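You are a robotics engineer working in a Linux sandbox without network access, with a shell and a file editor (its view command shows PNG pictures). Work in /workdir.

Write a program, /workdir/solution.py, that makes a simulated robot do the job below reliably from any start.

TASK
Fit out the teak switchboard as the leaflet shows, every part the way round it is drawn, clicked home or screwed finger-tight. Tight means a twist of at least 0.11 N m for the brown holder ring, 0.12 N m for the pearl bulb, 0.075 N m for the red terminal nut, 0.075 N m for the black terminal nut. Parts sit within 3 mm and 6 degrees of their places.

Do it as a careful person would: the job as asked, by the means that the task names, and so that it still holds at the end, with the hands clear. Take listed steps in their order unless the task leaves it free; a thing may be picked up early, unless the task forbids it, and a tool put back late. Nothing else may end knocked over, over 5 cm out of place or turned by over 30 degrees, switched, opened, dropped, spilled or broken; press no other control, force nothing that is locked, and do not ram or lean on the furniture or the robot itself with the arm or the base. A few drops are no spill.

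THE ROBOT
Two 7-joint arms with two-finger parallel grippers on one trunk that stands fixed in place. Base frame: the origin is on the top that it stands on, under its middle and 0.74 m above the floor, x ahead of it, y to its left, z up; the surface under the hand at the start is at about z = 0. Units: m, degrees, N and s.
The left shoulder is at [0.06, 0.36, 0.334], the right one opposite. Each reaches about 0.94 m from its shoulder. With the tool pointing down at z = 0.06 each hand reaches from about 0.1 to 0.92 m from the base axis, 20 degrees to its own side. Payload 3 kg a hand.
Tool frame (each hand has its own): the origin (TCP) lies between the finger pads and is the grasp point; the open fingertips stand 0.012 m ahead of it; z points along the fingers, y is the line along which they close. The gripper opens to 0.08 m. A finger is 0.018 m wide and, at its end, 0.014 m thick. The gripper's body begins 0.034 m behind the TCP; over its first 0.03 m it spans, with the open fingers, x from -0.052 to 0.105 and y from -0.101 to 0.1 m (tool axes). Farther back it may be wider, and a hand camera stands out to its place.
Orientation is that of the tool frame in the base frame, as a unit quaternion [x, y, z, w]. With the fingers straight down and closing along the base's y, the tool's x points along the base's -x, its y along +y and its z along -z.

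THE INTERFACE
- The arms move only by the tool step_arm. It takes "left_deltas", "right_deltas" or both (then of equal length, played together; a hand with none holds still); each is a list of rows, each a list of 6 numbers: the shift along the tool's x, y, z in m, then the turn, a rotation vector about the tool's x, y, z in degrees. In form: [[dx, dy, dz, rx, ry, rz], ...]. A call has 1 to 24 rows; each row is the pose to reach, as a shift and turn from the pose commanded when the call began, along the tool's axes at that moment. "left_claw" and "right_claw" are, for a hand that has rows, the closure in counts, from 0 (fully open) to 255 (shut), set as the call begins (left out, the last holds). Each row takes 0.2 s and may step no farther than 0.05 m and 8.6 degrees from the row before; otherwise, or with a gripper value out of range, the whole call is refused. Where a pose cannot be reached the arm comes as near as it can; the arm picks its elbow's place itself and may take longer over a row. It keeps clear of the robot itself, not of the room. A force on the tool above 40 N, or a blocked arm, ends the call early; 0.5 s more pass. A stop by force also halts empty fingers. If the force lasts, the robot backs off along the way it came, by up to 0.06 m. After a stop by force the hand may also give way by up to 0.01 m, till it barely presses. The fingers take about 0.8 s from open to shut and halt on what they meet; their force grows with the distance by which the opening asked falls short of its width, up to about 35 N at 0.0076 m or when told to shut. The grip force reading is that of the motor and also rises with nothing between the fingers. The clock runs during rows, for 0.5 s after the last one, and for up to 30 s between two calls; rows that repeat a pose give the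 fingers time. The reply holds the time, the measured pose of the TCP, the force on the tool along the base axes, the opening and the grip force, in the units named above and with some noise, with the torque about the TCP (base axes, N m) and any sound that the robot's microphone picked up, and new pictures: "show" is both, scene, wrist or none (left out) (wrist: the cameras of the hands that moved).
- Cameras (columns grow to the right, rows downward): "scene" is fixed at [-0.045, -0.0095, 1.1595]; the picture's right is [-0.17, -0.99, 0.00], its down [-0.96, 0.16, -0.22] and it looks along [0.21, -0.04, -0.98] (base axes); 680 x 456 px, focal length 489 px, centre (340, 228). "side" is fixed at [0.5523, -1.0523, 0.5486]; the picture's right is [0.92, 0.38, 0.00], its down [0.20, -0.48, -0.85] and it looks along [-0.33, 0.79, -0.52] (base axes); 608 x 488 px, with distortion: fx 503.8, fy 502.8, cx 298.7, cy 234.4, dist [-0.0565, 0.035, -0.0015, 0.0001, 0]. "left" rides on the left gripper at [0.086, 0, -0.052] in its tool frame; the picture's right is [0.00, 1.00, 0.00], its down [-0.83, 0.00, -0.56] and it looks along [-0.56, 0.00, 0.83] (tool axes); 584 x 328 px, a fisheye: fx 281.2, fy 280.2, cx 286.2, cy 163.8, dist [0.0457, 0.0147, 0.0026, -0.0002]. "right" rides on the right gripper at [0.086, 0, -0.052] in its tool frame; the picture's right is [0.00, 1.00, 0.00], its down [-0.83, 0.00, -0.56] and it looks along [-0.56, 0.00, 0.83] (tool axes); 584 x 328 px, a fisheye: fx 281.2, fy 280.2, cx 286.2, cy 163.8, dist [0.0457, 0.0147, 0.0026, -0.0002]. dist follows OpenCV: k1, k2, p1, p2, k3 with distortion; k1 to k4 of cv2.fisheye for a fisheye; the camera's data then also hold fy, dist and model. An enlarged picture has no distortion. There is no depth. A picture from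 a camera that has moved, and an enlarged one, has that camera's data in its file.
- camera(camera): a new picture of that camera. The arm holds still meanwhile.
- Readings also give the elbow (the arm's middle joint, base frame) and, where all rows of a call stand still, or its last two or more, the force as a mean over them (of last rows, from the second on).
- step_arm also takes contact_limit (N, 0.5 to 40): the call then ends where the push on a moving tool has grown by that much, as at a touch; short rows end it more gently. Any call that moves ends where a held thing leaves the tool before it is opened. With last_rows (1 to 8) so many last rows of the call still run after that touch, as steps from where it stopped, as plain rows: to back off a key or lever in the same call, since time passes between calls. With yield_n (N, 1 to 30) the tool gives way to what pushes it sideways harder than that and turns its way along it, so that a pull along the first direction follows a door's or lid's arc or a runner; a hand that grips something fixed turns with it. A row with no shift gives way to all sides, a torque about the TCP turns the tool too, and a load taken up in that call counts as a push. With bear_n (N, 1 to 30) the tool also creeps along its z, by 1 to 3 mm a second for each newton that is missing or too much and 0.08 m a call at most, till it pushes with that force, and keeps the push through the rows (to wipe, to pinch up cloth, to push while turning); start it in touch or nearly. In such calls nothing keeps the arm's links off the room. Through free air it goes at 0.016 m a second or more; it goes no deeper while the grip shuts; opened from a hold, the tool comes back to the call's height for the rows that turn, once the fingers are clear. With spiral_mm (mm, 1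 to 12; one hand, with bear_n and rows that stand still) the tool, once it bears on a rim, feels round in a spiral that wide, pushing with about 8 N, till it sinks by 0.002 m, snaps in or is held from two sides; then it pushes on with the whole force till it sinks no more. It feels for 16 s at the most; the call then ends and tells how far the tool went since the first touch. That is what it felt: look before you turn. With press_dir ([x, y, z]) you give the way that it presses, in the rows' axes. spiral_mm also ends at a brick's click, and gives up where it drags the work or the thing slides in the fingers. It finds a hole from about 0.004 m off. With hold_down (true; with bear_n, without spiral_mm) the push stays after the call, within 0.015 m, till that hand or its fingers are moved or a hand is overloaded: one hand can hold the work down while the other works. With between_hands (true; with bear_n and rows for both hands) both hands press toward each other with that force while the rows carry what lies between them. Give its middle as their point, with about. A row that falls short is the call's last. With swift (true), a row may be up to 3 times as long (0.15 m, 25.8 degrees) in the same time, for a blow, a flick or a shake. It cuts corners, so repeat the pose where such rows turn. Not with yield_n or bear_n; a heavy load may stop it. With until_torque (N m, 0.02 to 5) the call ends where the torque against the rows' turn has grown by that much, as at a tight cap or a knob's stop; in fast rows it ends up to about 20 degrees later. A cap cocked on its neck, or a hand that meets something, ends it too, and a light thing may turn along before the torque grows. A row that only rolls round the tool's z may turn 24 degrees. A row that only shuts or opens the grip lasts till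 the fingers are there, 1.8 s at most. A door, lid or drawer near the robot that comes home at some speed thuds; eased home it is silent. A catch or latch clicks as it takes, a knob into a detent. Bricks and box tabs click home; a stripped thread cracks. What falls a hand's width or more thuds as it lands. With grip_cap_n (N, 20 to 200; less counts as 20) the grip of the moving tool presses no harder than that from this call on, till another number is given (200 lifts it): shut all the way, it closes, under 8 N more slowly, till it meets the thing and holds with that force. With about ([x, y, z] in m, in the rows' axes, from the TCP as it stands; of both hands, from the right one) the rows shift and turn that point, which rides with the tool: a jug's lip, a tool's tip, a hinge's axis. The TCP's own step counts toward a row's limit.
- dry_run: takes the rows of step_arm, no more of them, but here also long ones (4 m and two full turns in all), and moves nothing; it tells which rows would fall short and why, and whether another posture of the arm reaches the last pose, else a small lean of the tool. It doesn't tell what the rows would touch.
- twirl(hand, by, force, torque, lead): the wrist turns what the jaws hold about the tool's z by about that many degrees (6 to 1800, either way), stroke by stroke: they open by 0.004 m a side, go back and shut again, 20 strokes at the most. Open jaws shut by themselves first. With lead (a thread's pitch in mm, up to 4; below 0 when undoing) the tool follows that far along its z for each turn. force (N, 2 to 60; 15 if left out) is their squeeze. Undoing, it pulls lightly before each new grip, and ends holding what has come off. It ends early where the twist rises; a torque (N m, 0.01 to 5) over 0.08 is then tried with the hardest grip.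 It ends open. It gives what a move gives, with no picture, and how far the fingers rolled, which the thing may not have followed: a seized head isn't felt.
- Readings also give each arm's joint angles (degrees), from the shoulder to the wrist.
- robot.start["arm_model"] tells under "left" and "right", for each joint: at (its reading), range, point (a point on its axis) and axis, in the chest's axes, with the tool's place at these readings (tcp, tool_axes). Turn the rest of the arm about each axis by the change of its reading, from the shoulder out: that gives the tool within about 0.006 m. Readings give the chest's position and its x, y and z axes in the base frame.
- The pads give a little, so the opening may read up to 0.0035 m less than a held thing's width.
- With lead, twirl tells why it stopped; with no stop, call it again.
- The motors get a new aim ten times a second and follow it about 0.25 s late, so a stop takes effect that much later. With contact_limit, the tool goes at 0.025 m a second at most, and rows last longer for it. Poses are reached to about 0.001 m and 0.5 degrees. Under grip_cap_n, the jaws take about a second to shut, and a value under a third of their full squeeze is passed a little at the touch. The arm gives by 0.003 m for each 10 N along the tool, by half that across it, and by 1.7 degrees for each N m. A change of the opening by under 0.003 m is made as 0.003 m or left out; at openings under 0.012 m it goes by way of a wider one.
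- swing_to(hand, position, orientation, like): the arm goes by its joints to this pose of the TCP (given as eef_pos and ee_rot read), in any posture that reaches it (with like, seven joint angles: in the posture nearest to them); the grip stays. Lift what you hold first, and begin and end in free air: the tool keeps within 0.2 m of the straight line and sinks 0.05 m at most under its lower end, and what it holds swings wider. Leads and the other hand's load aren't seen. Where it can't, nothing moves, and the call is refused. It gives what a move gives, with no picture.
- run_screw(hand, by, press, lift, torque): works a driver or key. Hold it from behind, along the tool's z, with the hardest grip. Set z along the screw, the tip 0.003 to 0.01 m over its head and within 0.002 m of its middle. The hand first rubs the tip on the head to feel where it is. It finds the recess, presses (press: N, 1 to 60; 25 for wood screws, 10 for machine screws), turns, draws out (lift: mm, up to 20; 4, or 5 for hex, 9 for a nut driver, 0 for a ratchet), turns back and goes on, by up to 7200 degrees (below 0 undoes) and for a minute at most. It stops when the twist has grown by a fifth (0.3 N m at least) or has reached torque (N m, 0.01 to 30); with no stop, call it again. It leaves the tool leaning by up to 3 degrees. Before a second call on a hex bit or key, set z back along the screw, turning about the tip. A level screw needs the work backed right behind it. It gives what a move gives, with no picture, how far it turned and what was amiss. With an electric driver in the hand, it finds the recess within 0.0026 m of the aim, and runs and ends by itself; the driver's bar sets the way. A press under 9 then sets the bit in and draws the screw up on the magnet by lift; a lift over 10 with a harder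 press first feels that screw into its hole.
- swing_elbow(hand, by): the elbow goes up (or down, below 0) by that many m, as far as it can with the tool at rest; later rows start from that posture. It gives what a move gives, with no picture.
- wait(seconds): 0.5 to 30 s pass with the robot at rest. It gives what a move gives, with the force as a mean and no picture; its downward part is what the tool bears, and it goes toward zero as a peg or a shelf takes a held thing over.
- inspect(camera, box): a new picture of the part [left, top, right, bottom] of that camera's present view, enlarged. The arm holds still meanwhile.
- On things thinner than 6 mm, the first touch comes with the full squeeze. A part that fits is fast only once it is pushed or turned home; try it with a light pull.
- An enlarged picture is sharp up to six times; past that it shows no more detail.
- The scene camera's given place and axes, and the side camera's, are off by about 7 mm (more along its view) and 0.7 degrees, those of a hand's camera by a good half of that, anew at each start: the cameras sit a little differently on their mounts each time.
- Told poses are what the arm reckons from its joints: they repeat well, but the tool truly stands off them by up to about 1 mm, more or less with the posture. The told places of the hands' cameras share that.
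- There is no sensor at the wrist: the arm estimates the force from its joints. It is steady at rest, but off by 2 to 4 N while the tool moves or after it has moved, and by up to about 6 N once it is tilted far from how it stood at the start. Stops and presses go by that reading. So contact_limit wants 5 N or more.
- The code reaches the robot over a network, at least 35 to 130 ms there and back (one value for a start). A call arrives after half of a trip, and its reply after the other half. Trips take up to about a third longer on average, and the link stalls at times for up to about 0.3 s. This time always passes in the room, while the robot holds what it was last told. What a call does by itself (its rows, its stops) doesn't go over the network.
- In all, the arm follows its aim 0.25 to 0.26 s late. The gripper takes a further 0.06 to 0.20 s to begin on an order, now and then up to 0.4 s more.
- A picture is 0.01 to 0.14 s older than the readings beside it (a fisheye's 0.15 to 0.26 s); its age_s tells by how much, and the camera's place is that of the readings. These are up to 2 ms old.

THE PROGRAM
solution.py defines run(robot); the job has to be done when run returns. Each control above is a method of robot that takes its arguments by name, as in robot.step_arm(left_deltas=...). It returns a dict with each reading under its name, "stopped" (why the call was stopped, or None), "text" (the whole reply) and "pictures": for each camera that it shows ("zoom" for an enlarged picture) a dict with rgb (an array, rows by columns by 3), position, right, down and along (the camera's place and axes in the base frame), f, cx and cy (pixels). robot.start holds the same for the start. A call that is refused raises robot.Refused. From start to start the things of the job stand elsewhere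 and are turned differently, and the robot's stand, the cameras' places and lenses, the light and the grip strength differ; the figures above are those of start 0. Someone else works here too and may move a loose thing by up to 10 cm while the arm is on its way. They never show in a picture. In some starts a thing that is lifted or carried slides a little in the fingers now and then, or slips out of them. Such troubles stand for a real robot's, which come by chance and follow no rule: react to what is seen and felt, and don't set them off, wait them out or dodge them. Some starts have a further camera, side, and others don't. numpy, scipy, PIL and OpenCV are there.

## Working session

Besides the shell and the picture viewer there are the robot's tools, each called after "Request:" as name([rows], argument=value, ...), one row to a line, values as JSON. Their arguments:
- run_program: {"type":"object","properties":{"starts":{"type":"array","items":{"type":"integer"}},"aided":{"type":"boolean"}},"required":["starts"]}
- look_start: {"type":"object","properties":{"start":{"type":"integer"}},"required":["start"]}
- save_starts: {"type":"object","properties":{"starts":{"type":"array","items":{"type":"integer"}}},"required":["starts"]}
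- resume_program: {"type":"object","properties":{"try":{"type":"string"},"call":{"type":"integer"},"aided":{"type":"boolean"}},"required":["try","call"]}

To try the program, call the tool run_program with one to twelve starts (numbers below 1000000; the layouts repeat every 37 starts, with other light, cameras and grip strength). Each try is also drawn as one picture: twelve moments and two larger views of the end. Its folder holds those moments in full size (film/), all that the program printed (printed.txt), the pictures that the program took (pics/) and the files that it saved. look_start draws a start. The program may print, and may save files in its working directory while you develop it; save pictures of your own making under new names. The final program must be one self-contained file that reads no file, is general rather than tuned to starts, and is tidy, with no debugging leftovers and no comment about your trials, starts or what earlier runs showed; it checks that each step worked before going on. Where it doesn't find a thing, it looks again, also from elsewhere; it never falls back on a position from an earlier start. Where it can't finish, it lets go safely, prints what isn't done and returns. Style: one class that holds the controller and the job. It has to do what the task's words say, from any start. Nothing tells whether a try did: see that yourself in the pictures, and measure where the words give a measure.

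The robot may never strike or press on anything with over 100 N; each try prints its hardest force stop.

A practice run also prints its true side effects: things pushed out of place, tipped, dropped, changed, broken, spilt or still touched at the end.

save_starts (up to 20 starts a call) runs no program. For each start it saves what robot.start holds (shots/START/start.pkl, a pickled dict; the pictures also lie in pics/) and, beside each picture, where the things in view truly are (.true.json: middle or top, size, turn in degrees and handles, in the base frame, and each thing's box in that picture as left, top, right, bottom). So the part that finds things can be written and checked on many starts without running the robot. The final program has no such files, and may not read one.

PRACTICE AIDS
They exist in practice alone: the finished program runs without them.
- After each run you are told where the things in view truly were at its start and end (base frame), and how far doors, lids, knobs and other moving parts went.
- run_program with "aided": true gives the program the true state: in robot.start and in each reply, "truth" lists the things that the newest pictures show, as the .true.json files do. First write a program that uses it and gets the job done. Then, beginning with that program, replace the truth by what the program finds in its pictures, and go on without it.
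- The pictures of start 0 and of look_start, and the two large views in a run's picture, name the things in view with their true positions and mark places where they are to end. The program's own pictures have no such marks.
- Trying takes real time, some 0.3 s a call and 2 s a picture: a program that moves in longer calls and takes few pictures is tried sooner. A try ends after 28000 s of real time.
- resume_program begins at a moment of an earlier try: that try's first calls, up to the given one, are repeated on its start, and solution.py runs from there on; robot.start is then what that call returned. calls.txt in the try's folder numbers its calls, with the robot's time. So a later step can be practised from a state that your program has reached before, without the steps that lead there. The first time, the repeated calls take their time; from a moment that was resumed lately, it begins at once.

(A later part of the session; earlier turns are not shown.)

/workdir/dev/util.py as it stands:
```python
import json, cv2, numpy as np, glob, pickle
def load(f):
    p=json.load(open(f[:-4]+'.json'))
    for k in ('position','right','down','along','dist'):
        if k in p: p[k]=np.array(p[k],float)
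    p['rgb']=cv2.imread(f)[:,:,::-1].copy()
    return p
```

```bash
cd /workdir; cat dev/collect2.py; cat dev/fake.py dev/world.py dev/t_parts.py dev/mkdata.py dev/t_close.py dev/t_held.py
```

```text
import os, time, sys, pickle, signal, traceback
MOUNT = shift(0.086, 0, -0.052) @ turn(y=-34.25) @ turn(z=90)
HOVER=0.1
BO32=shift(0.380,-0.080,BOARD_HEIGHT)@turn(z=-90)
class Hitch(Exception): pass
class C:
    def __init__(self, robot):
        self.robot=robot; self.readings=robot.start; self.log=[]; self.truth={}
        self.arms={h:read_arm(robot.start['arm_model'][h],np.array(robot.start['chest position'])) for h in HANDS}
        relief=np.zeros(MAP_CELLS,np.float32)
        pile_up(relief,TRUNK,UPRIGHT)
        for a in self.arms.values(): pile_up(relief,ARM_FOOT,shift(*a.shoulder[:2]))
        self.relief=relief; self.layers=widen(relief)
    def call(self,control,**k):
        r=getattr(self.robot,control)(**k)
        if 'time_s' in r and 'left_eef_pos' in r: self.readings=r
        if r['stopped'] or 'reach' in r['text']: print(control,r['stopped'],r['text'].split('\n')[-1][:200])
        return r
    def tool(self,hand):
        pose=shift(*self.readings[hand+'_eef_pos']); pose[:3,:3]=Rotation.from_quat(self.readings[hand+'_ee_rot']).as_matrix(); return pose
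    def follow(self,hand,poses,**options):
        poses=[*poses,poses[-1],poses[-1]]
        for first in range(0,len(poses),23):
            back=inverse(self.tool(hand)); piece=poses[first:first+23]
            rows=[[*map(float,(back@p)[:3,3]),*map(float,rotation_vector(back@p))] for p in piece]
            r=self.call('step_arm',**{hand+'_deltas':rows},**options)
            if r['stopped']: return r
            if not close(self.tool(hand),piece[-1],.012,3): raise Hitch('short')
        return r
    def slide(self,hand,goal,stride=.04,**k): return self.follow(hand,paced(np.array([self.tool(hand),goal]),stride) or [goal],**k)
    def travel(self,hand,goal,floor=0):
        arm,start=self.arms[hand],self.tool(hand)
        for level in max(floor,min(start[2,3],goal[2,3]))+np.arange(0,.36,.03):
            ends=np.array([shift(z=max(0,level-p[2,3]))@p for p in(start,goal)])
            q0,_=solve_arm(arm,ends[0],self.readings[hand+'_joint angles']); q1,ok=solve_arm(arm,ends[1])
            joints=q0+np.linspace(0,1,40)[:,None]*(q1-q0)
            way=forward(arm,joints)[0]; way[:,2,3]=np.linspace(*ends[:,2,3],40); way[[0,-1]]=ends
            pts=np.concatenate([arm_skin(arm,joints,way),carry_each(way,skin(fingers(.08),.012))],1)
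            if ok[0] and headroom(self.layers,pts)[:,-1].min()>.025:
                r=self.follow(hand,paced(np.array([start,ends[0]]),.04)+paced(way,.044)+paced(np.array([ends[1],goal]),.04) or [goal])
                print(hand,goal[:3,3].round(2),q1[0].round(),self.readings[hand+'_joint angles'],self.readings['time_s']); return r
        raise Hitch('no way')
    def look(self,hand,point,radius,tag):
        lens=self.robot.start['pictures'][hand]
        ray=carry(inverse(self.tool(hand)@MOUNT),point)
        middle=np.array([lens['cx'],lens['cy']])+lens['f']*unit(ray[:2])*np.arccos(unit(ray)[2])
        half=lens['f']*np.arctan(radius/np.linalg.norm(ray))
        size=np.array(lens['rgb'].shape[1::-1]); middle=np.clip(middle,8,size-8); half=np.minimum(half,np.minimum(middle,size-middle))
        box=[int(b) for b in np.r_[middle-half,middle+half]]
        r=self.call('inspect',camera=hand,box=box); p=r['pictures']['zoom']
        self.log.append(dict(tag=tag,hand=hand,picture=p,truth=r.get('truth'),tool=self.tool(hand),opening=self.readings[hand+'_grip_width'],box=box))
        return r
    def lookout(self,hand,azimuth,radius,tilt):
        arm=self.arms[hand]
        return shift(*arm.shoulder[:2],.38)@turn(z=np.sign(arm.shoulder[1])*azimuth)@shift(radius)@turn(y=tilt)@DOWN
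    def ok(self,hand,T,opening=.08):
        q,ok=solve_arm(self.arms[hand],T)
        return ok[0] and slack(self.arms[hand],q)[0]>0 and headroom(self.layers,np.concatenate([arm_skin(self.arms[hand],q,T[None]),carry_each(T[None],skin(fingers(opening),.005))],1))[0,-1]>.008
    def claw(self,h,mm,**k):
        return self.call('step_arm',**{h+'_deltas':[[0]*6],h+'_claw':int(np.clip(round(255-mm*255/80.5),0,255))},**k)
LOOKOUTS=((-65,.33,26),(-42,.47,12),(-8,.47,12),(0,.33,26),(30,.47,12),(65,.33,26))
SIGHT=turn(y=-26)[:3,2]
NAMES={'red switch module':'red switch','white switch module':'white switch','green switch module':'green switch','speed regulator':'regulator','black regulator knob':'knob','three-pin outlet module':'outlet','yellow plug-in tester':'tester','orange pilot light':'orange pilot light','blue pilot light':'blue pilot light','porcelain fuse carrier':'fuse carrier','brown holder ring':'holder ring','pearl bulb':'bulb','red terminal nut':'red nut','black terminal nut':'black nut','grey test capacitor':'grey capacitor'}
def vantage(point,distance,yaw,tilt):
    return shift(*point)@turn(z=yaw)@turn(y=tilt)@DOWN@shift(*-(MOUNT[:3,3]+distance*SIGHT))
def survey(c,n):
    c.travel('right',c.lookout('right',*LOOKOUTS[-1]),.36)
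    truth={}
    B=pickle.load(open('/workdir/dev/boards.pkl','rb'))[n%37]; B=shift(*B[:2,3],BOARD_HEIGHT)@turn(z=-90)
    for h,order in(('left',LOOKOUTS),('right',LOOKOUTS[::-1])):
        for L in order:
            T=c.lookout(h,*L); c.travel(h,T,.36); r=c.look(h,carry(T,MOUNT[:3,3]+SIGHT),.6,'survey')
            for t in r['truth']: truth[t['name'],round(t['centre'][0],2)]=t
    pile_up(c.relief,BOARD.solids,B)
    for dx in(-.05,.05): pile_up(c.relief,LEAFLET.solids+[BEHIND_LEAFLET],B@shift(dx,.18,-.042))
    for t in truth.values(): pile_up(c.relief,[prism(None,0,t['centre'][2]*2000,50)],shift(*t['centre'][:2]))
    c.layers=widen(c.relief)
    things=list(truth.values()); rng=np.random.default_rng(n); rng.shuffle(things); things.sort(key=lambda t:not 2<t['tilt']<88)
    for h in('right','left'):
        d=B[:3,3]-c.arms[h].shoulder; az=np.degrees(np.arctan2(d[1],d[0]))
        for q7,tilt in((50,15),(-20,26),(-90,5),(-160,0)):
            T=vantage(B[:3,3],.27,az-c.arms[h].sense*q7,tilt)
            if not c.ok(h,T): print('cal skip',h,q7); continue
            c.travel(h,T); c.look(h,B[:3,3],.15,'board')
        k=0
        for t in list(things):
            d=np.array(t['centre'])-c.arms[h].shoulder; az=np.degrees(np.arctan2(d[1],d[0]))
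            if np.hypot(*d[:2])>.65: continue
            T=shift(*t['centre'][:2],max(.07,2*t['centre'][2]+.027))@turn(z=az-c.arms[h].sense*rng.uniform(-130,40))@DOWN
            if k<3 and c.ok(h,T) and c.ok(h,shift(z=.07)@T):
                k+=1; things.remove(t)
                c.travel(h,shift(z=.07)@T); c.look(h,t['centre'],.18,'wide '+NAMES[t['name']]); c.look(h,t['centre'],.05,'hover '+NAMES[t['name']])
                c.slide(h,T,.02); c.look(h,t['centre'],.045,'low '+NAMES[t['name']])
        c.travel(h,c.lookout(h,*LOOKOUTS[-1]))
    print(c.robot.dry_run(left_deltas=[[0,0,.1,0,0,0],[0.3,0,.1,0,0,0]]))
    c.call('camera',camera='scene')
def thread(c,n):
    BO=shift(0.3796,0.0705,BOARD_HEIGHT)@turn(z=-90)
    jobs={43:[('right','red terminal nut',12),('right','black terminal nut',12)],154:[('right','red terminal nut',12)],117:[('left','pearl bulb',50.8)],80:[('left','brown holder ring',12)]}[n]
    h=jobs[0][0]; o='left' if h=='right' else 'right'
    c.travel(o,c.lookout(o,*LOOKOUTS[-1]),.36)
    def tell(r): print(' | '.join(l for l in r['text'].split('\n') if not any(w in l for w in('elbow','chest','ee_rot',o+'_','mean','gripper_force'))))
    def tr(name):
        r=c.look(h,carry(c.tool(h),(0,0,.03)),.06,name); return [t for t in r['truth'] if t['name']==name]
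    P={'red terminal nut':(0.522,-0.275),'black terminal nut':(0.3287,-0.328),'pearl bulb':(0.298,0.248),'brown holder ring':(0.284,0.49)}
    for h,name,height in jobs:
        kind=NAMES[name]; w=SHAPES[kind].holds[0].width/MM; xy=P[name]
        def pick(T):
            c.travel(h,shift(z=.1)@T,.2); c.claw(h,w+14); c.slide(h,shift(z=.03)@T); c.slide(h,T,.01,contact_limit=10); c.claw(h,0); print('grip',c.readings[h+'_grip_width']); c.slide(h,shift(z=.1)@T)
        if h=='left':
            d=np.array(xy)-c.arms[h].shoulder[:2]; az=np.degrees(np.arctan2(d[1],d[0]))
            G=shift(z=height*MM+(.002 if 'ring' in name else 0))@turn(y=20)@DOWN@shift(z=-PAD_AHEAD)
            pick(shift(*xy)@turn(z=az)@G)
            xy=(0.4696,0.4005) if 'bulb' in name else(0.39,0.36)
            T=shift(*xy)@turn(z=0)@G; c.travel(h,shift(z=.04)@T,.15); tell(c.slide(h,shift(z=-.004)@T,.005,contact_limit=6)); c.claw(h,w+14); c.slide(h,shift(z=.1)@T)
            t=tr(name); print(t); xy=t[0]['centre'][:2]
        G=shift(z=height*MM+PAD_AHEAD)@DOWN
        pick(shift(*xy)@G)
        st=[x for x in SEATS if x.kind==kind][0]
        T=shift(*(BO@st.pose)[:3,3])@turn(z=90 if h=='right' else -90)@G
        c.travel(h,shift(z=st.depth+.005)@T,.2); c.slide(h,shift(z=st.depth+.004)@T); tr(name)
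        tell(c.slide(h,T,.004,contact_limit=6)); print(tr(name))
        ladder={43:[.12,.12],154:[.06,.08,.11,.15,.2,.26,.33,.42,.55],117:[.08,.12,.16,.2,.26,.33,.42,.55,.7],80:[.08,.12,.16,.2,.26,.33,.42,.55,.7]}[n]
        lead={'bulb':3.6,'holder ring':2.0}.get(kind,0.8)
        for tq in ladder:
            for i in range(3):
                r=c.call('twirl',hand=h,by=1440 if tq==ladder[0] else 90,force=15,torque=tq,lead=lead); print('TQ',tq); tell(r); print([(t['centre'],t['yaw'],t['tilt']) for t in tr(name)])
                if r['stopped'] or tq!=ladder[0]: break
            if 'crack' in r['text']: break
        c.slide(h,shift(z=.1)@c.tool(h)); tr(name)

def row(c,h,p):
    d=inverse(c.tool(h))@p; return [*map(float,d[:3,3]),*map(float,rotation_vector(d))]
def probe(c,n):
    mode={100:'other',101:'own',102:'trunk',103:'trunk'}[n]; rng=np.random.default_rng(n); h='left'
    c.travel('right',c.lookout('right',*LOOKOUTS[-1]),.36); c.call('camera',camera='scene')
    centre={'other':(.06,-.36),'own':(.06,.36),'trunk':(0,0)}[mode]
    for q7 in((0,) if mode=='own' else(20,-110)):
        c.travel(h,shift(*{'other':(.36,-.12),'own':(.46,.36),'trunk':(.36,0)}[mode],.2)@turn(z={'other':-60,'own':0,'trunk':-60}[mode]+q7)@turn(y=30*(mode=='own'))@DOWN,.36)
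        t0=time.time()
        for k in range(400):
            if time.time()-t0>(200 if mode=='own' else 100): break
            phi=rng.uniform(*{'other':(-20,110),'own':(-70,70),'trunk':(-70,70)}[mode]); z=rng.uniform(.02,.14)
            P=[shift(*centre,z)@turn(z=phi)@shift(r)@turn(z=-phi) for r in(.33,.04)]
            d=(P[0]+P[1])[:3,3]/2-c.arms[h].shoulder; az=np.degrees(np.arctan2(d[1],d[0]))
            R=turn(z=az+rng.uniform(-45,45))@turn(y=rng.uniform(20,65)) if mode=='own' else turn(z=az+q7+rng.uniform(-65,65))@turn(y=rng.uniform(-35,55)*(rng.random()<.4))
            P=[p@R@DOWN for p in P]
            r=c.robot.dry_run(left_deltas=[row(c,h,p) for p in P]); c.log.append((P,r['text']))
def grab(c,h,name,near,height,across,yaw=None):
    t=dict(centre=near,yaw=0)
    for i in range(3):
        d=np.array(t['centre'])-c.arms[h].shoulder; az=np.degrees(np.arctan2(d[1],d[0]))+c.arms[h].sense*45
        T=shift(*t['centre'][:2],height+PAD_AHEAD)@turn(z=az+wrap(t['yaw']+across-90-az,180))@DOWN
        if not c.ok(h,shift(z=.1)@T): return None
        c.travel(h,shift(z=.1)@T); r=c.look(h,t['centre'],.2,'x')
        t=min([u for u in r['truth'] if u['name']==name] or [t],key=lambda u:np.linalg.norm(np.subtract(u['centre'],near)))
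    c.slide(h,shift(z=.04)@T); r=c.slide(h,T,.004,contact_limit=8); c.claw(h,0); c.slide(h,shift(z=.1)@T); c.look(h,carry(c.tool(h),(0,0,.015)),.045,'held '+NAMES[name])
    return T
def ring(c,n):
    h='left'; c.travel('right',c.lookout('right',*LOOKOUTS[-1]),.36); c.travel(h,c.lookout(h,0,.36,0),.36)
    grab(c,h,'brown holder ring',(0.414,0.399,.008),.012,90); print('grip',c.readings[h+'_grip_width'])
    def tell(r): print(' | '.join(l for l in r['text'].split('\n') if not any(w in l for w in('elbow','chest','ee_rot','right_','mean','gripper_force','joint','torque:'))))
    def tr():
        r=c.look(h,carry(c.tool(h),(0,0,.03)),.06,'ring'); print([(t['centre'],t['yaw'],t['tilt']) for t in r['truth'] if 'ring' in t['name']])
    T=shift(*carry(BO32,(-.012,.036,.015)))@turn(z=-90)@DOWN
    c.travel(h,shift(z=.04)@T,.2); c.slide(h,shift(z=.038)@T); tr(); tell(c.slide(h,shift(z=.006)@T,.003,contact_limit=6)); tr()
    for tq in(.2,.2,.2,.2,.3,.45):
        r=c.call('twirl',hand=h,by=1440 if tq==.2 else 90,force=15,torque=tq,lead=2); print('TQ',tq); tell(r); tr()
    c.slide(h,shift(z=.1)@c.tool(h)); tr()
def drops(c,n):
    rng=np.random.default_rng(n); truth={}
    B=pickle.load(open('/workdir/dev/boards.pkl','rb'))[n%37]; B=shift(*B[:2,3],BOARD_HEIGHT)@turn(z=-90)
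    c.travel('right',c.lookout('right',*LOOKOUTS[-1]),.36); c.travel('left',c.lookout('left',*LOOKOUTS[-1]),.36)
    things=c.call('camera',camera='scene')['truth']; rng.shuffle(things)
    pile_up(c.relief,BOARD.solids,B)
    for dx in(-.05,.05): pile_up(c.relief,LEAFLET.solids+[BEHIND_LEAFLET],B@shift(dx,.18,-.042))
    for t in things: pile_up(c.relief,[prism(None,0,t['centre'][2]*2000,50)],shift(*t['centre'][:2]))
    c.layers=widen(c.relief)
    for h in HANDS:
        k=0
        for t in things:
            d=np.array(t['centre'])-c.arms[h].shoulder; b=carry(inverse(B),t['centre'])
            if k>=4 or 'tester' in t['name'] or not .31<np.hypot(*d[:2])<.6 or d[1]*np.sign(c.arms[h].shoulder[1])<-.36 or t['centre'][0]<.17 or (abs(b[0])<.22 and abs(b[1])<.14) or b[1]>.14: continue
            hold=SHAPES[NAMES[t['name']]].holds[0]; c.claw(h,hold.width/MM+20)
            T=grab(c,h,t['name'],t['centre'],hold.height+.0015,hold.across or 0)
            if T is None: continue
            k+=1; w=c.readings[h+'_grip_width']; c.slide(h,shift(z=.11)@T@turn(*rng.uniform(-20,20,2))); r=c.claw(h,80); c.call('wait',seconds=1.5)
            print('DROP',t['name'],w,T[:2,3],[(u['centre'],u['tilt']) for u in c.look(h,T[:3,3],.25,'dropped')['truth'] if u['name']==t['name']])
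        c.travel(h,c.lookout(h,*LOOKOUTS[-1]))
    for h in HANDS:
        for L in LOOKOUTS:
            T=c.lookout(h,*L); c.travel(h,T,.36); r=c.look(h,carry(T,MOUNT[:3,3]+SIGHT),.6,'survey')
def run(robot):
    n=int(os.getcwd().split('start')[-1])
    out=sys.stdout; sys.stdout=open('log.txt','w',buffering=1)
    c=C(robot); t0=time.time(); call=c.call
    def guarded(*a,**k):
        if time.time()-t0>480: raise Hitch('watchdog')
        return call(*a,**k)
    c.call=guarded
    try: (probe if n in(100,101,102,103) else ring if n==32 else drops)(c,n)
    except Exception: traceback.print_exc(file=sys.stdout)
    finally:
        pickle.dump(c.log,open('log.pkl','wb')); print('real',time.time()-t0); sys.stdout=out
# kinematic stand-in for a smoke test
import pickle,numpy as np
from scipy.spatial.transform import Rotation as R
class Fake:
    class Refused(Exception): pass
    def __init__(s,n):
        import json
        s.start=pickle.load(open(f'/workdir/shots/{n%37}/start.pkl','rb')); s.st=dict(s.start); s.st['text']=''
        s.truth=json.load(open(f'/workdir/shots/{n%37}/pics/000_scene.true.json'))['things']
    def step_arm(s,**k):
        for h in('left','right'):
            rows=k.get(h+'_deltas')
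            if rows:
                rows=np.array([[0]*6]+rows); assert len(rows)<=25
                assert np.linalg.norm(np.diff(rows[:,:3],axis=0),axis=1).max()<=.05
                r=R.from_rotvec(rows[:,3:],degrees=True); assert np.degrees((r[:-1].inv()*r[1:]).magnitude()).max()<=8.6
                r0=R.from_quat(s.st[h+'_ee_rot']); s.st=dict(s.st)
                s.st[h+'_eef_pos']=list(s.st[h+'_eef_pos']+r0.apply(rows[-1,:3])); s.st[h+'_ee_rot']=list((r0*r[-1]).as_quat()); s.st['time_s']+=.2*len(rows)+.5
        return s.st
    def twirl(s,**k): return s.st
    def dry_run(s,**k): return {'text':''}
    def wait(s,**k): return s.st
    def camera(s,**k): return dict(stopped=None,text='',truth=list(s.truth))
    def inspect(s,camera,box):
        assert 0<=box[0]<box[2]<=584 and 0<=box[1]<box[3]<=328,box
        return dict(stopped=None,text='',pictures={'zoom':None},truth=s.truth)
import sys,pickle,time,glob,os; sys.path[:0]=['/workdir/dev','/workdir']
from mont import mont
for f in sorted(glob.glob('/workdir/src/*.py')): exec(compile(open(f).read(),f,'exec'))
exec(open('/workdir/dev/ov.py').read())
np.set_printoptions(suppress=True,linewidth=160)
def views_of(run):
    V=[]
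    for l in pickle.load(open(f'/workdir/runs/{run}/log.pkl','rb')):
        v=make_view(l['picture']); v.tag=l['tag']; v.hand=l['hand']; v.truth=l['truth']; v.opening=l["opening"]; v.tool=l["tool"]; V.append(v)
    return V
def scene_of(run):
    B,E,L=pickle.load(open('/workdir/dev/cal.pkl','rb'))[run]; V=views_of(run)
    for v in V: v.pose=v.told@E[v.hand]
    return V,B,L
NAMES={'red switch module':'red switch','white switch module':'white switch','green switch module':'green switch','speed regulator':'regulator','black regulator knob':'knob','three-pin outlet module':'outlet','yellow plug-in tester':'tester','orange pilot light':'orange pilot light','blue pilot light':'blue pilot light','porcelain fuse carrier':'fuse carrier','brown holder ring':'holder ring','pearl bulb':'bulb','red terminal nut':'red nut','black terminal nut':'black nut','grey test capacitor':'grey capacitor'}
def true_pose(t):
    k=NAMES[t['name']]
    if k=='tester': return shift(*t['centre'])@turn(z=t['yaw'])@turn(x=90)@shift(z=-.0225)
    return shift(*t['centre'][:2])@turn(z=t['yaw'])
def scenery(v,B,L): return [(fingers(v.opening),v.tool),(BOARD.solids,B),(LEAFLET.solids,L),(TRUNK,UPRIGHT),(ARM_FOOT,shift(.06,.36)),(ARM_FOOT,shift(.06,-.36))]
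exec(open('/workdir/dev/world.py').read())
TABLE=[prism(None,-60,-42,1160,800,at=(0,20))]
def prep(S,B,L):
    cast={}
    for v in S:
        v.depth=depth_of(v,scenery(v,B,L)); v.table=depth_of(v,[(TABLE,B)])<v.depth
        if v.table.mean()>.1: cast.setdefault(v.hand,[]).append(np.median(cv2.resize(v.rgb,v.table.shape[::-1],interpolation=cv2.INTER_AREA)[v.table],0))
    for v in S:
        c=np.mean(cast[v.hand],0); study(v,v.table,c/c.mean()); v.unexplained=cv2.resize(v.table.astype('f4'),tuple(v.size//2))
if __name__=='__main__':
  for k,F in SHAPES.items(): print(k,[(round(lean(a)),round(carry(a,F.middle)[2]*1e3)) for a in F.attitudes],end='; ') if len(sys.argv)>9 else 0
  for n in sys.argv[1:9]:
    V,B,L=scene_of(f'011_start{n}'); S=[v for v in V if v.tag=='survey']+[v for v in V if v.tag=='board' and v.hand=='right']
    t=time.time(); prep(S,B,L); t1=time.time()-t
    T={(t['name'],round(t['centre'][0],2)):t for v in S for t in v.truth}.values()
    found=[]
    for k,F in SHAPES.items(): found+=sightings(S,k,F.attitudes[1:2] if k=='tester' else F.attitudes[:1],0)
    found=[f for f in found if (abs(carry(inverse(B),middle_of(f))[:2])>(.166,.086)).any()]
    kinds=[s.kind for s in SEATS]+['square rest','round rest']
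    R=share_out(found,kinds); print('\n==',n,round(t1,1),round(time.time()-t,1),len(found),'missing',[k for k in set(kinds) if kinds.count(k)>sum(r.kind==k for r in R)])
    for r in R:
        e=min([np.linalg.norm((middle_of(r)-t['centre'])[:2]) for t in T if NAMES[t['name']]==r.kind] or [0])
        other=max([f.merit for f in found if f.kind==r.kind and all(np.linalg.norm((middle_of(f)-middle_of(q))[:2])>.025 for q in R)] or [0])
        rival=max([(f.merit,f.kind[:5]) for f in found if f.kind!=r.kind and np.linalg.norm((middle_of(f)-middle_of(r))[:2])<.025] or [(0,'')])
        print(f"{r.kind[:3]}{r.kind.split()[-1][0]} {r.merit*100:.0f}"+(f"/{other*100:.0f}" if other>.33 else '')+(f"/{rival[1]}{rival[0]*100:.0f}" if rival[0]>r.merit-.12 else '')+(f" ERR{e*1e3:.0f}" if e>.002 else ''),end=', ')
exec(open('/workdir/dev/world.py').read())
out={}
for run in [f'011_start{s}' for s in (32,3,23,13,10,22,0,1)]+[f'012_start{s}' for s in (5,7,8,9,11,12)]:
    V=views_of(run); t=time.time()
    B,sp=find_board([v for v in V if v.tag=='survey']); print(run,B[:3,3].round(4),heading(B).round(1),round(sp,2),end=' ')
    E={};bs=[]
    for h in HANDS:
        W=[v for v in V if v.hand==h and v.tag in('survey','board','x','dropped') and glimpse(v,B[:3,3])[1]]
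        b,E[h],sp=calibrate(W,B); bs.append(b); print(h[0],len(W),(b[:3,3]*1e3).round(1),round(sp,2),end=' ')
    for v in V: v.pose=v.told@E[v.hand]
    B=between(*bs,[.5])[0]
    L,sp=find_leaflet([v for v in V if v.tag=='survey'],B); d=inverse(B)@L; print('leaf',d[:2,3].round(3),heading(d).round(1),round(sp,2),round(time.time()-t,1))
    out[run]=(B,E,L)
pickle.dump(out,open('/workdir/dev/cal.pkl','wb'))
exec(open('/workdir/dev/world.py').read())
rng=np.random.default_rng(0); rows=[]; ims=[]
for n in (32,3,23,13,10,22,0,1):
    V,B,L=scene_of(f'011_start{n}')
    for i,v in enumerate(V):
        if not v.tag.startswith('low'): continue
        k=v.tag[4:]; F=SHAPES[k]; t=[t for t in v.truth if NAMES[t['name']]==k and np.linalg.norm((t['centre']-v.tool[:3,3])[:2])<.01]
        W=[V[i-2],v]
        for w in W: w.depth=depth_of(w,scenery(w,B,L))
        if not t: rows.append(f'{k} {n} GONE {fit_resting([v],F,shift(*v.tool[:2,3]),(4,3,2,1.2,.8))[1]:.2f}'); continue
        T=true_pose(t[0]); P,sp=fit_resting(W,F,shift(*rng.uniform(-.002,.002,2))@about(T[:3,3],turn(z=rng.uniform(-3,3)))@T,(3,2,1.5))
        P,sp=fit_resting([v],F,P,(1.5,1.2,1)); s=''
        if len(F.ink):
            for ws in(W[:1],[V[i-1]],[v]):
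                Q,c=read_ink(ws,F,fit_resting(ws,F,P,(1.5,1))[0]@turn(z=90)); s+=f' ink {wrap(heading(Q)-heading(T),F.period):.1f} {c:.2f}'
        if len(F.ink) or sp<.5: ims.append(draw(v,[(F,P)],.4,.002))
        rows.append(f'{k} {n} {sp:.2f} {((carry(P,F.middle)-t[0]["centre"])[:2]*1e3).round(1)} {wrap(heading(P)-heading(T))*(F.alike>0):.1f}'+s)
print(); print('\n'.join(sorted(rows))); mont(ims,7,'v/a.png')
exec(open('/workdir/dev/world.py').read())
ims=[]
for n in (5,7,8,9,11,12):
    V,B,L=scene_of(f'012_start{n}')
    for v in V:
        if not v.tag.startswith('held') or v.opening<.003: continue
        k=v.tag[5:]; F=SHAPES[k]; t=min([t for t in v.truth if NAMES[t['name']]==k],key=lambda t:np.linalg.norm(t['centre']-v.tool[:3,3]))
        v.depth=depth_of(v,[(fingers(v.opening),v.tool)]); T=shift(*t['centre'])@turn(z=t['yaw'])@shift(*-F.middle); H=inverse(v.tool)@T
        out=''
        for H0 in(H,shift(-.002,0,-.003)@turn(y=5)@H):
            H1,sp=fit_held(v,F,v.tool,H0); d=H1@inverse(H); out+=f'{(d[:3,3]*1e3).round(1)} {rotation_vector(d)[1]:.1f} {sp:.2f} | '
        print(k[:6],out); ims.append(draw(v,[(F,v.tool@H1)],.35,.002))
mont(ims,8,'v/a.png')
```

View /workdir/start0/pics/000_side.png

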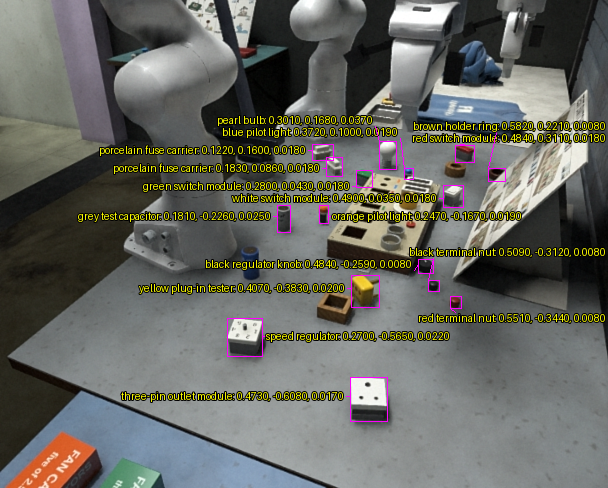

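```bash
cd /workdir; cat runs/012_start32/log.txt | cut -c1-600 | head -40; python -c "
import pickle,json
s=pickle.load(open('shots/3/start.pkl','rb')); print(s.keys()); print({k:(v if k!='rgb' else v.shape) for k,v in s['pictures']['left'].items()})
print(s['arm_model']['left']['range'])
for t in json.load(open('shots/3/pics/000_scene.true.json'))['things']: print({k:v for k,v in t.items() if k not in('box',)})
"; cat dev/ov.py; cat dev/layouts.py; du -sh runs; df -h . | tail -1
```

```text
right [ 0.2  -0.66  0.38] [-65. -23.  -0. 133.   0.  96.   0.] [-36.9, -25.6, -24.3, 132.7, -6.6, 96.9, 9.0] 3.5
left [0.42 0.36 0.38] [  0. -36.   0. 145.  -0.  70.   0.] [16.9, -36.9, -14.4, 145.2, -9.0, 71.1, 8.3] 6.0
left [0.41 0.4  0.12] [ -6.  -4.   0. 164.  -0.  20.  -6.] [16.3, -4.6, -24.0, 164.2, -5.4, 20.1, -2.5] 8.4
left [0.41 0.4  0.12] [  -6.   -4.    0.  164.   -0.   20. -100.] [23.0, -4.6, -30.9, 163.8, -6.7, 20.5, -95.7] 12.1
left [0.41 0.4  0.12] [  -6.   -4.    0.  164.   -0.   20. -100.] [22.9, -4.6, -31.0, 164.3, -6.7, 19.5, -95.8] 13.3
grip 0.0483
left [ 0.42 -0.07  0.1 ] [ 50.  11.  -0. 125.  -0.  44. -40.] [58.7, 23.7, -8.1, 125.7, 6.6, 31.1, -44.7] 25.6
[([0.417, -0.068, 0.089], 90.0, 0)]
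step_arm stopped in row 10 (left hand): the force on the tool changed by as much as was asked; the commanded pose now lies on the row's line, as far along as the tool got stopped in row 10 (left hand): the force on the tool changed by as much as was asked; the commanded pose now lies on the row's line, as far along as the tool got
time_s: 29.3 | left_eef_pos: [0.4158, -0.068, 0.0717] | left_wrist_force: [0.5, -0.6, 1.4] | left_grip_width: 0.0483 | stopped in row 10 (left hand): the force on the tool changed by as much as was asked; the commanded pose now lies on the row's line, as far along as the tool got
[([0.416, -0.068, 0.065], 90.0, 0)]
twirl the twist at the wrist rose to the torque asked for stopped: the twist at the wrist rose to the torque asked for
TQ 0.2
time_s: 107.5 | left_eef_pos: [0.4156, -0.0678, 0.0674] | left_wrist_force: [0.4, 0.3, 1.4] | left_grip_width: 0.0731 | fingers rolled: 1042.0 | strokes: 8 | stopped: the twist at the wrist rose to the torque asked for
[([0.416, -0.068, 0.059], 92.0, 0)]
twirl the twist at the wrist rose to the torque asked for stopped: the twist at the wrist rose to the torque asked for
TQ 0.2
time_s: 121.7 | left_eef_pos: [0.416, -0.0681, 0.0672] | left_wrist_force: [0.1, 0.3, 0.9] | left_grip_width: 0.0711 | fingers rolled: 2.0 | strokes: 2 | stopped: the twist at the wrist rose to the torque asked for
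[([0.416, -0.068, 0.059], 90.0, 0)]
twirl the twist at the wrist rose to the torque asked for stopped: the twist at the wrist rose to the torque asked for
TQ 0.2
time_s: 135.2 | left_eef_pos: [0.4164, -0.0684, 0.0672] | left_wrist_force: [-0.2, 0.4, 1.2] | left_grip_width: 0.0711 | fingers rolled: 0.0 | strokes: 2 | stopped: the twist at the wrist rose to the torque asked for
[([0.416, -0.068, 0.059], 90.0, 0)]
twirl the twist at the wrist rose to the torque asked for stopped: the twist at the wrist rose to the torque asked for
TQ 0.2
time_s: 148.4 | left_eef_pos: [0.4166, -0.0687, 0.0671] | left_wrist_force: [1.4, -0.1, 1.6] | left_grip_width: 0.0711 | fingers rolled: 0.0 | strokes: 2 | stopped: the twist at the wrist rose to the torque asked for
[([0.416, -0.068, 0.059], 90.0, 0)]
twirl the twist at the wrist rose to the torque asked for stopped: the twist at the wrist rose to the torque asked for
TQ 0.3
time_s: 162.1 | left_eef_pos: [0.4167, -0.0689, 0.0669] | left_wrist_force: [-0.1, 1.4, 1.6] | left_grip_width: 0.0707 | fingers rolled: 1.0 | strokes: 2 | stopped: the twist at the wrist rose to the torque asked for
[([0.416, -0.068, 0.059], 91.0, 0)]
twirl the twist at the wrist rose to the torque asked for stopped: the twist at the wrist rose to the torque asked for
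TQ 0.45
time_s: 177.2 | left_eef_pos: [0.4161, -0.0699, 0.0664] | left_wrist_force: [0.0, -0.1, 1.3] | left_grip_width: 0.0724 | fingers rolled: 26.0 | strokes: 2 | stopped: the twist at the wrist rose to the torque asked for
[([0.416, -0.068, 0.059], 90.0, 0)]
[([0.416, -0.068, 0.059], 90.0, 0)]
real 231.04963898658752
dict_keys(['stopped', 'text', 'time_s', 'left_eef_pos', 'left_ee_rot', 'left_wrist_force', 'left_wrist_torque', 'left_grip_width', 'left_gripper_force', 'left_joint angles', 'left_elbow', 'right_eef_pos', 'right_ee_rot', 'right_wrist_force', 'right_wrist_torque', 'right_grip_width', 'right_gripper_force', 'right_joint angles', 'right_elbow', 'chest position', 'chest axes', 'pictures', 'arm_model'])
{'position': array([0.3336, 0.5285, 0.3403]), 'right': array([-2.0e-04,  1.0e+00, -1.5e-03]), 'down': array([0.8262, 0.001 , 0.5634]), 'along': array([ 0.5634, -0.0011, -0.8262]), 'f': 281.2, 'cx': 286.2, 'cy': 163.8, 'fy': 280.2, 'dist': array([ 0.0457,  0.0147,  0.0026, -0.0002]), 'model': 'fisheye', 'age_s': 0.167, 'rgb': (328, 584, 3)}
[[-164.0, 164.0], [-99.0, 99.0], [-164.0, 164.0], [6.0, 174.0], [-164.0, 164.0], [-33.0, 179.0], [-209.0, 119.0]]
{'name': 'red switch module', 'centre': [0.632, 0.512, 0.018], 'size': [0.025, 0.045, 0.035], 'yaw': -119.0, 'tilt': 0, 'foot_top_z': [0.0, 0.035]}
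{'name': 'white switch module', 'centre': [0.28, 0.193, 0.018], 'size': [0.025, 0.045, 0.035], 'yaw': -158.0, 'tilt': 0, 'foot_top_z': [0.0, 0.035]}
{'name': 'green switch module', 'centre': [0.223, 0.04, 0.018], 'size': [0.025, 0.045, 0.035], 'yaw': 179.0, 'tilt': 0, 'foot_top_z': [0.0, 0.035]}
{'name': 'speed regulator', 'centre': [0.17, -0.221, 0.022], 'size': [0.045, 0.045, 0.043], 'yaw': 85.0, 'tilt': 0, 'foot_top_z': [0.0, 0.043]}
{'name': 'black regulator knob', 'centre': [0.452, -0.142, 0.008], 'size': [0.024, 0.024, 0.016], 'yaw': 72.0, 'tilt': 0, 'foot_top_z': [0.0, 0.017]}
{'name': 'three-pin outlet module', 'centre': [0.284, -0.046, 0.017], 'size': [0.045, 0.045, 0.033], 'yaw': 161.0, 'tilt': 0, 'foot_top_z': [0.0, 0.033]}
{'name': 'yellow plug-in tester', 'centre': [0.313, -0.161, 0.022], 'size': [0.04, 0.04, 0.044], 'yaw': 55.0, 'tilt': 44, 'foot_top_z': [-0.01, 0.053]}
{'name': 'orange pilot light', 'centre': [0.533, 0.557, 0.019], 'size': [0.021, 0.021, 0.038], 'yaw': 7.0, 'tilt': 0, 'foot_top_z': [0.0, 0.038]}
{'name': 'blue pilot light', 'centre': [0.255, 0.35, 0.019], 'size': [0.021, 0.021, 0.038], 'yaw': 160.0, 'tilt': 0, 'foot_top_z': [0.0, 0.038]}
{'name': 'porcelain fuse carrier', 'centre': [0.573, 0.45, 0.018], 'size': [0.023, 0.054, 0.036], 'yaw': 174.0, 'tilt': 0, 'foot_top_z': [0.0, 0.036]}
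{'name': 'porcelain fuse carrier', 'centre': [0.158, 0.15, 0.018], 'size': [0.023, 0.054, 0.036], 'yaw': 67.0, 'tilt': 0, 'foot_top_z': [0.0, 0.036]}
{'name': 'brown holder ring', 'centre': [0.168, 0.565, 0.008], 'size': [0.049, 0.049, 0.016], 'yaw': -68.0, 'tilt': 0, 'foot_top_z': [0.0, 0.016]}
{'name': 'pearl bulb', 'centre': [0.282, 0.486, 0.037], 'size': [0.045, 0.045, 0.073], 'yaw': 168.0, 'tilt': 0, 'foot_top_z': [0.0, 0.073]}
{'name': 'red terminal nut', 'centre': [0.229, 0.129, 0.008], 'size': [0.016, 0.016, 0.015], 'yaw': -65.0, 'tilt': 0, 'foot_top_z': [0.0, 0.015]}
{'name': 'black terminal nut', 'centre': [0.394, -0.056, 0.008], 'size': [0.016, 0.016, 0.015], 'yaw': 90.0, 'tilt': 0, 'foot_top_z': [0.0, 0.015]}
{'name': 'grey test capacitor', 'centre': [0.27, 0.035, 0.025], 'size': [0.027, 0.027, 0.05], 'yaw': -59.0, 'tilt': 0, 'foot_top_z': [0.0, 0.05]}
def draw(v,items,scale=1.0,sp=3*MM):
    im=cv2.resize(np.clip(v.rgb,0,255).astype('u1'),None,fx=scale,fy=scale,interpolation=cv2.INTER_CUBIC)
    for F,P in items:
        _,px,_=outline(v,F,inverse(v.pose)@P,sp)
        for q in (px+.5)*scale-.5: cv2.circle(im,tuple((q*16).astype(int)),9,(255,0,255),-1,cv2.LINE_AA,4)
    return im[:,:,::-1].copy()
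def vis(solids):
    import copy
    s=[copy.copy(b) for b in solids]
    for b in s: b.colour='c'
    return shape(s)
import sys; sys.path[:0]=['dev','.']
from util import *; from mont import mont
exec(open('src/a_geometry.py').read()); exec(open('src/c_edges.py').read())
holes=[section(0,320,160)]+[section(0,16.2,at=(x,-40)) for x in(-141,-108)]+[section(0,21.6,41.6,at=(x,-40)) for x in(-75,-37,1)]+[section(0,41.6,41.6,at=(x,-40)) for x in(52,118)]
form=shape([prism(None,-40,0,320,160)],[mark(None,h) for h in holes])
out={};ims=[]
for s in range(40):
    v=make_view(load(f'shots/{s}/pics/000_scene.png'))
    c=0.004
    X,Y=np.meshgrid(np.arange(0,0.8,c),np.arange(-.6,.6,c))
    px=project(v,carry(inverse(v.pose),np.stack([X,Y,0*X+.041],-1))); im=sample(v.rgb,px)
    be=(np.minimum(im[...,0],im[...,1])-im[...,2])/(im.mean(2)+20); be=np.clip(be-np.median(be),0,.2).astype('f4')
    best=(-1e9,)
    for a in range(-180,180,3):
        t=np.full((101,101),-.3,'f4')
        for i,h in enumerate(holes): cv2.fillPoly(t,[((carry(turn(z=a),h)[:,:2]/c+50)*16).astype('i4')],1 if i==0 else -1.5,shift=4)
        m=cv2.filter2D(be,-1,t,borderType=cv2.BORDER_CONSTANT); k=np.unravel_index(m.argmax(),m.shape)
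        best=max(best,(m.max(),a,X[k],Y[k]))
    B=shift(best[2],best[3],.041)@turn(z=best[1])
    n,sp=fit_edges([v],form,lambda n,v:inverse(v.pose)@B@shift(*n[:3])@turn(z=n[3]),[.01,.01,.01,2],[.008,.006,.004],3*MM)
    B2=B@shift(*n[:3])@turn(z=n[3]); out[s]=B2
    print(s,B2[:3,3].round(3),round(heading(B2)),round(sp,2),end=' | ')
    X,Y=np.meshgrid(np.arange(-.66,.66,.002),np.arange(.46,-.44,-.002))
    ims.append(sample(v.rgb,project(v,carry(inverse(v.pose)@B2,np.stack([X,Y,0*X-.041],-1))))[:,:,::-1])
    ims[-1]*=100/np.median(ims[-1][300:360,200:460])
pickle.dump(out,open('dev/boards.pkl','wb'))
mont([np.clip(np.median(ims,0),0,255).astype('u1'),np.clip(np.mean(ims,0),0,255).astype('u1')],2,'v/a.png',1.4)
1.3G	runs
/dev/vda        252G  2.9G   79G   4% /
```

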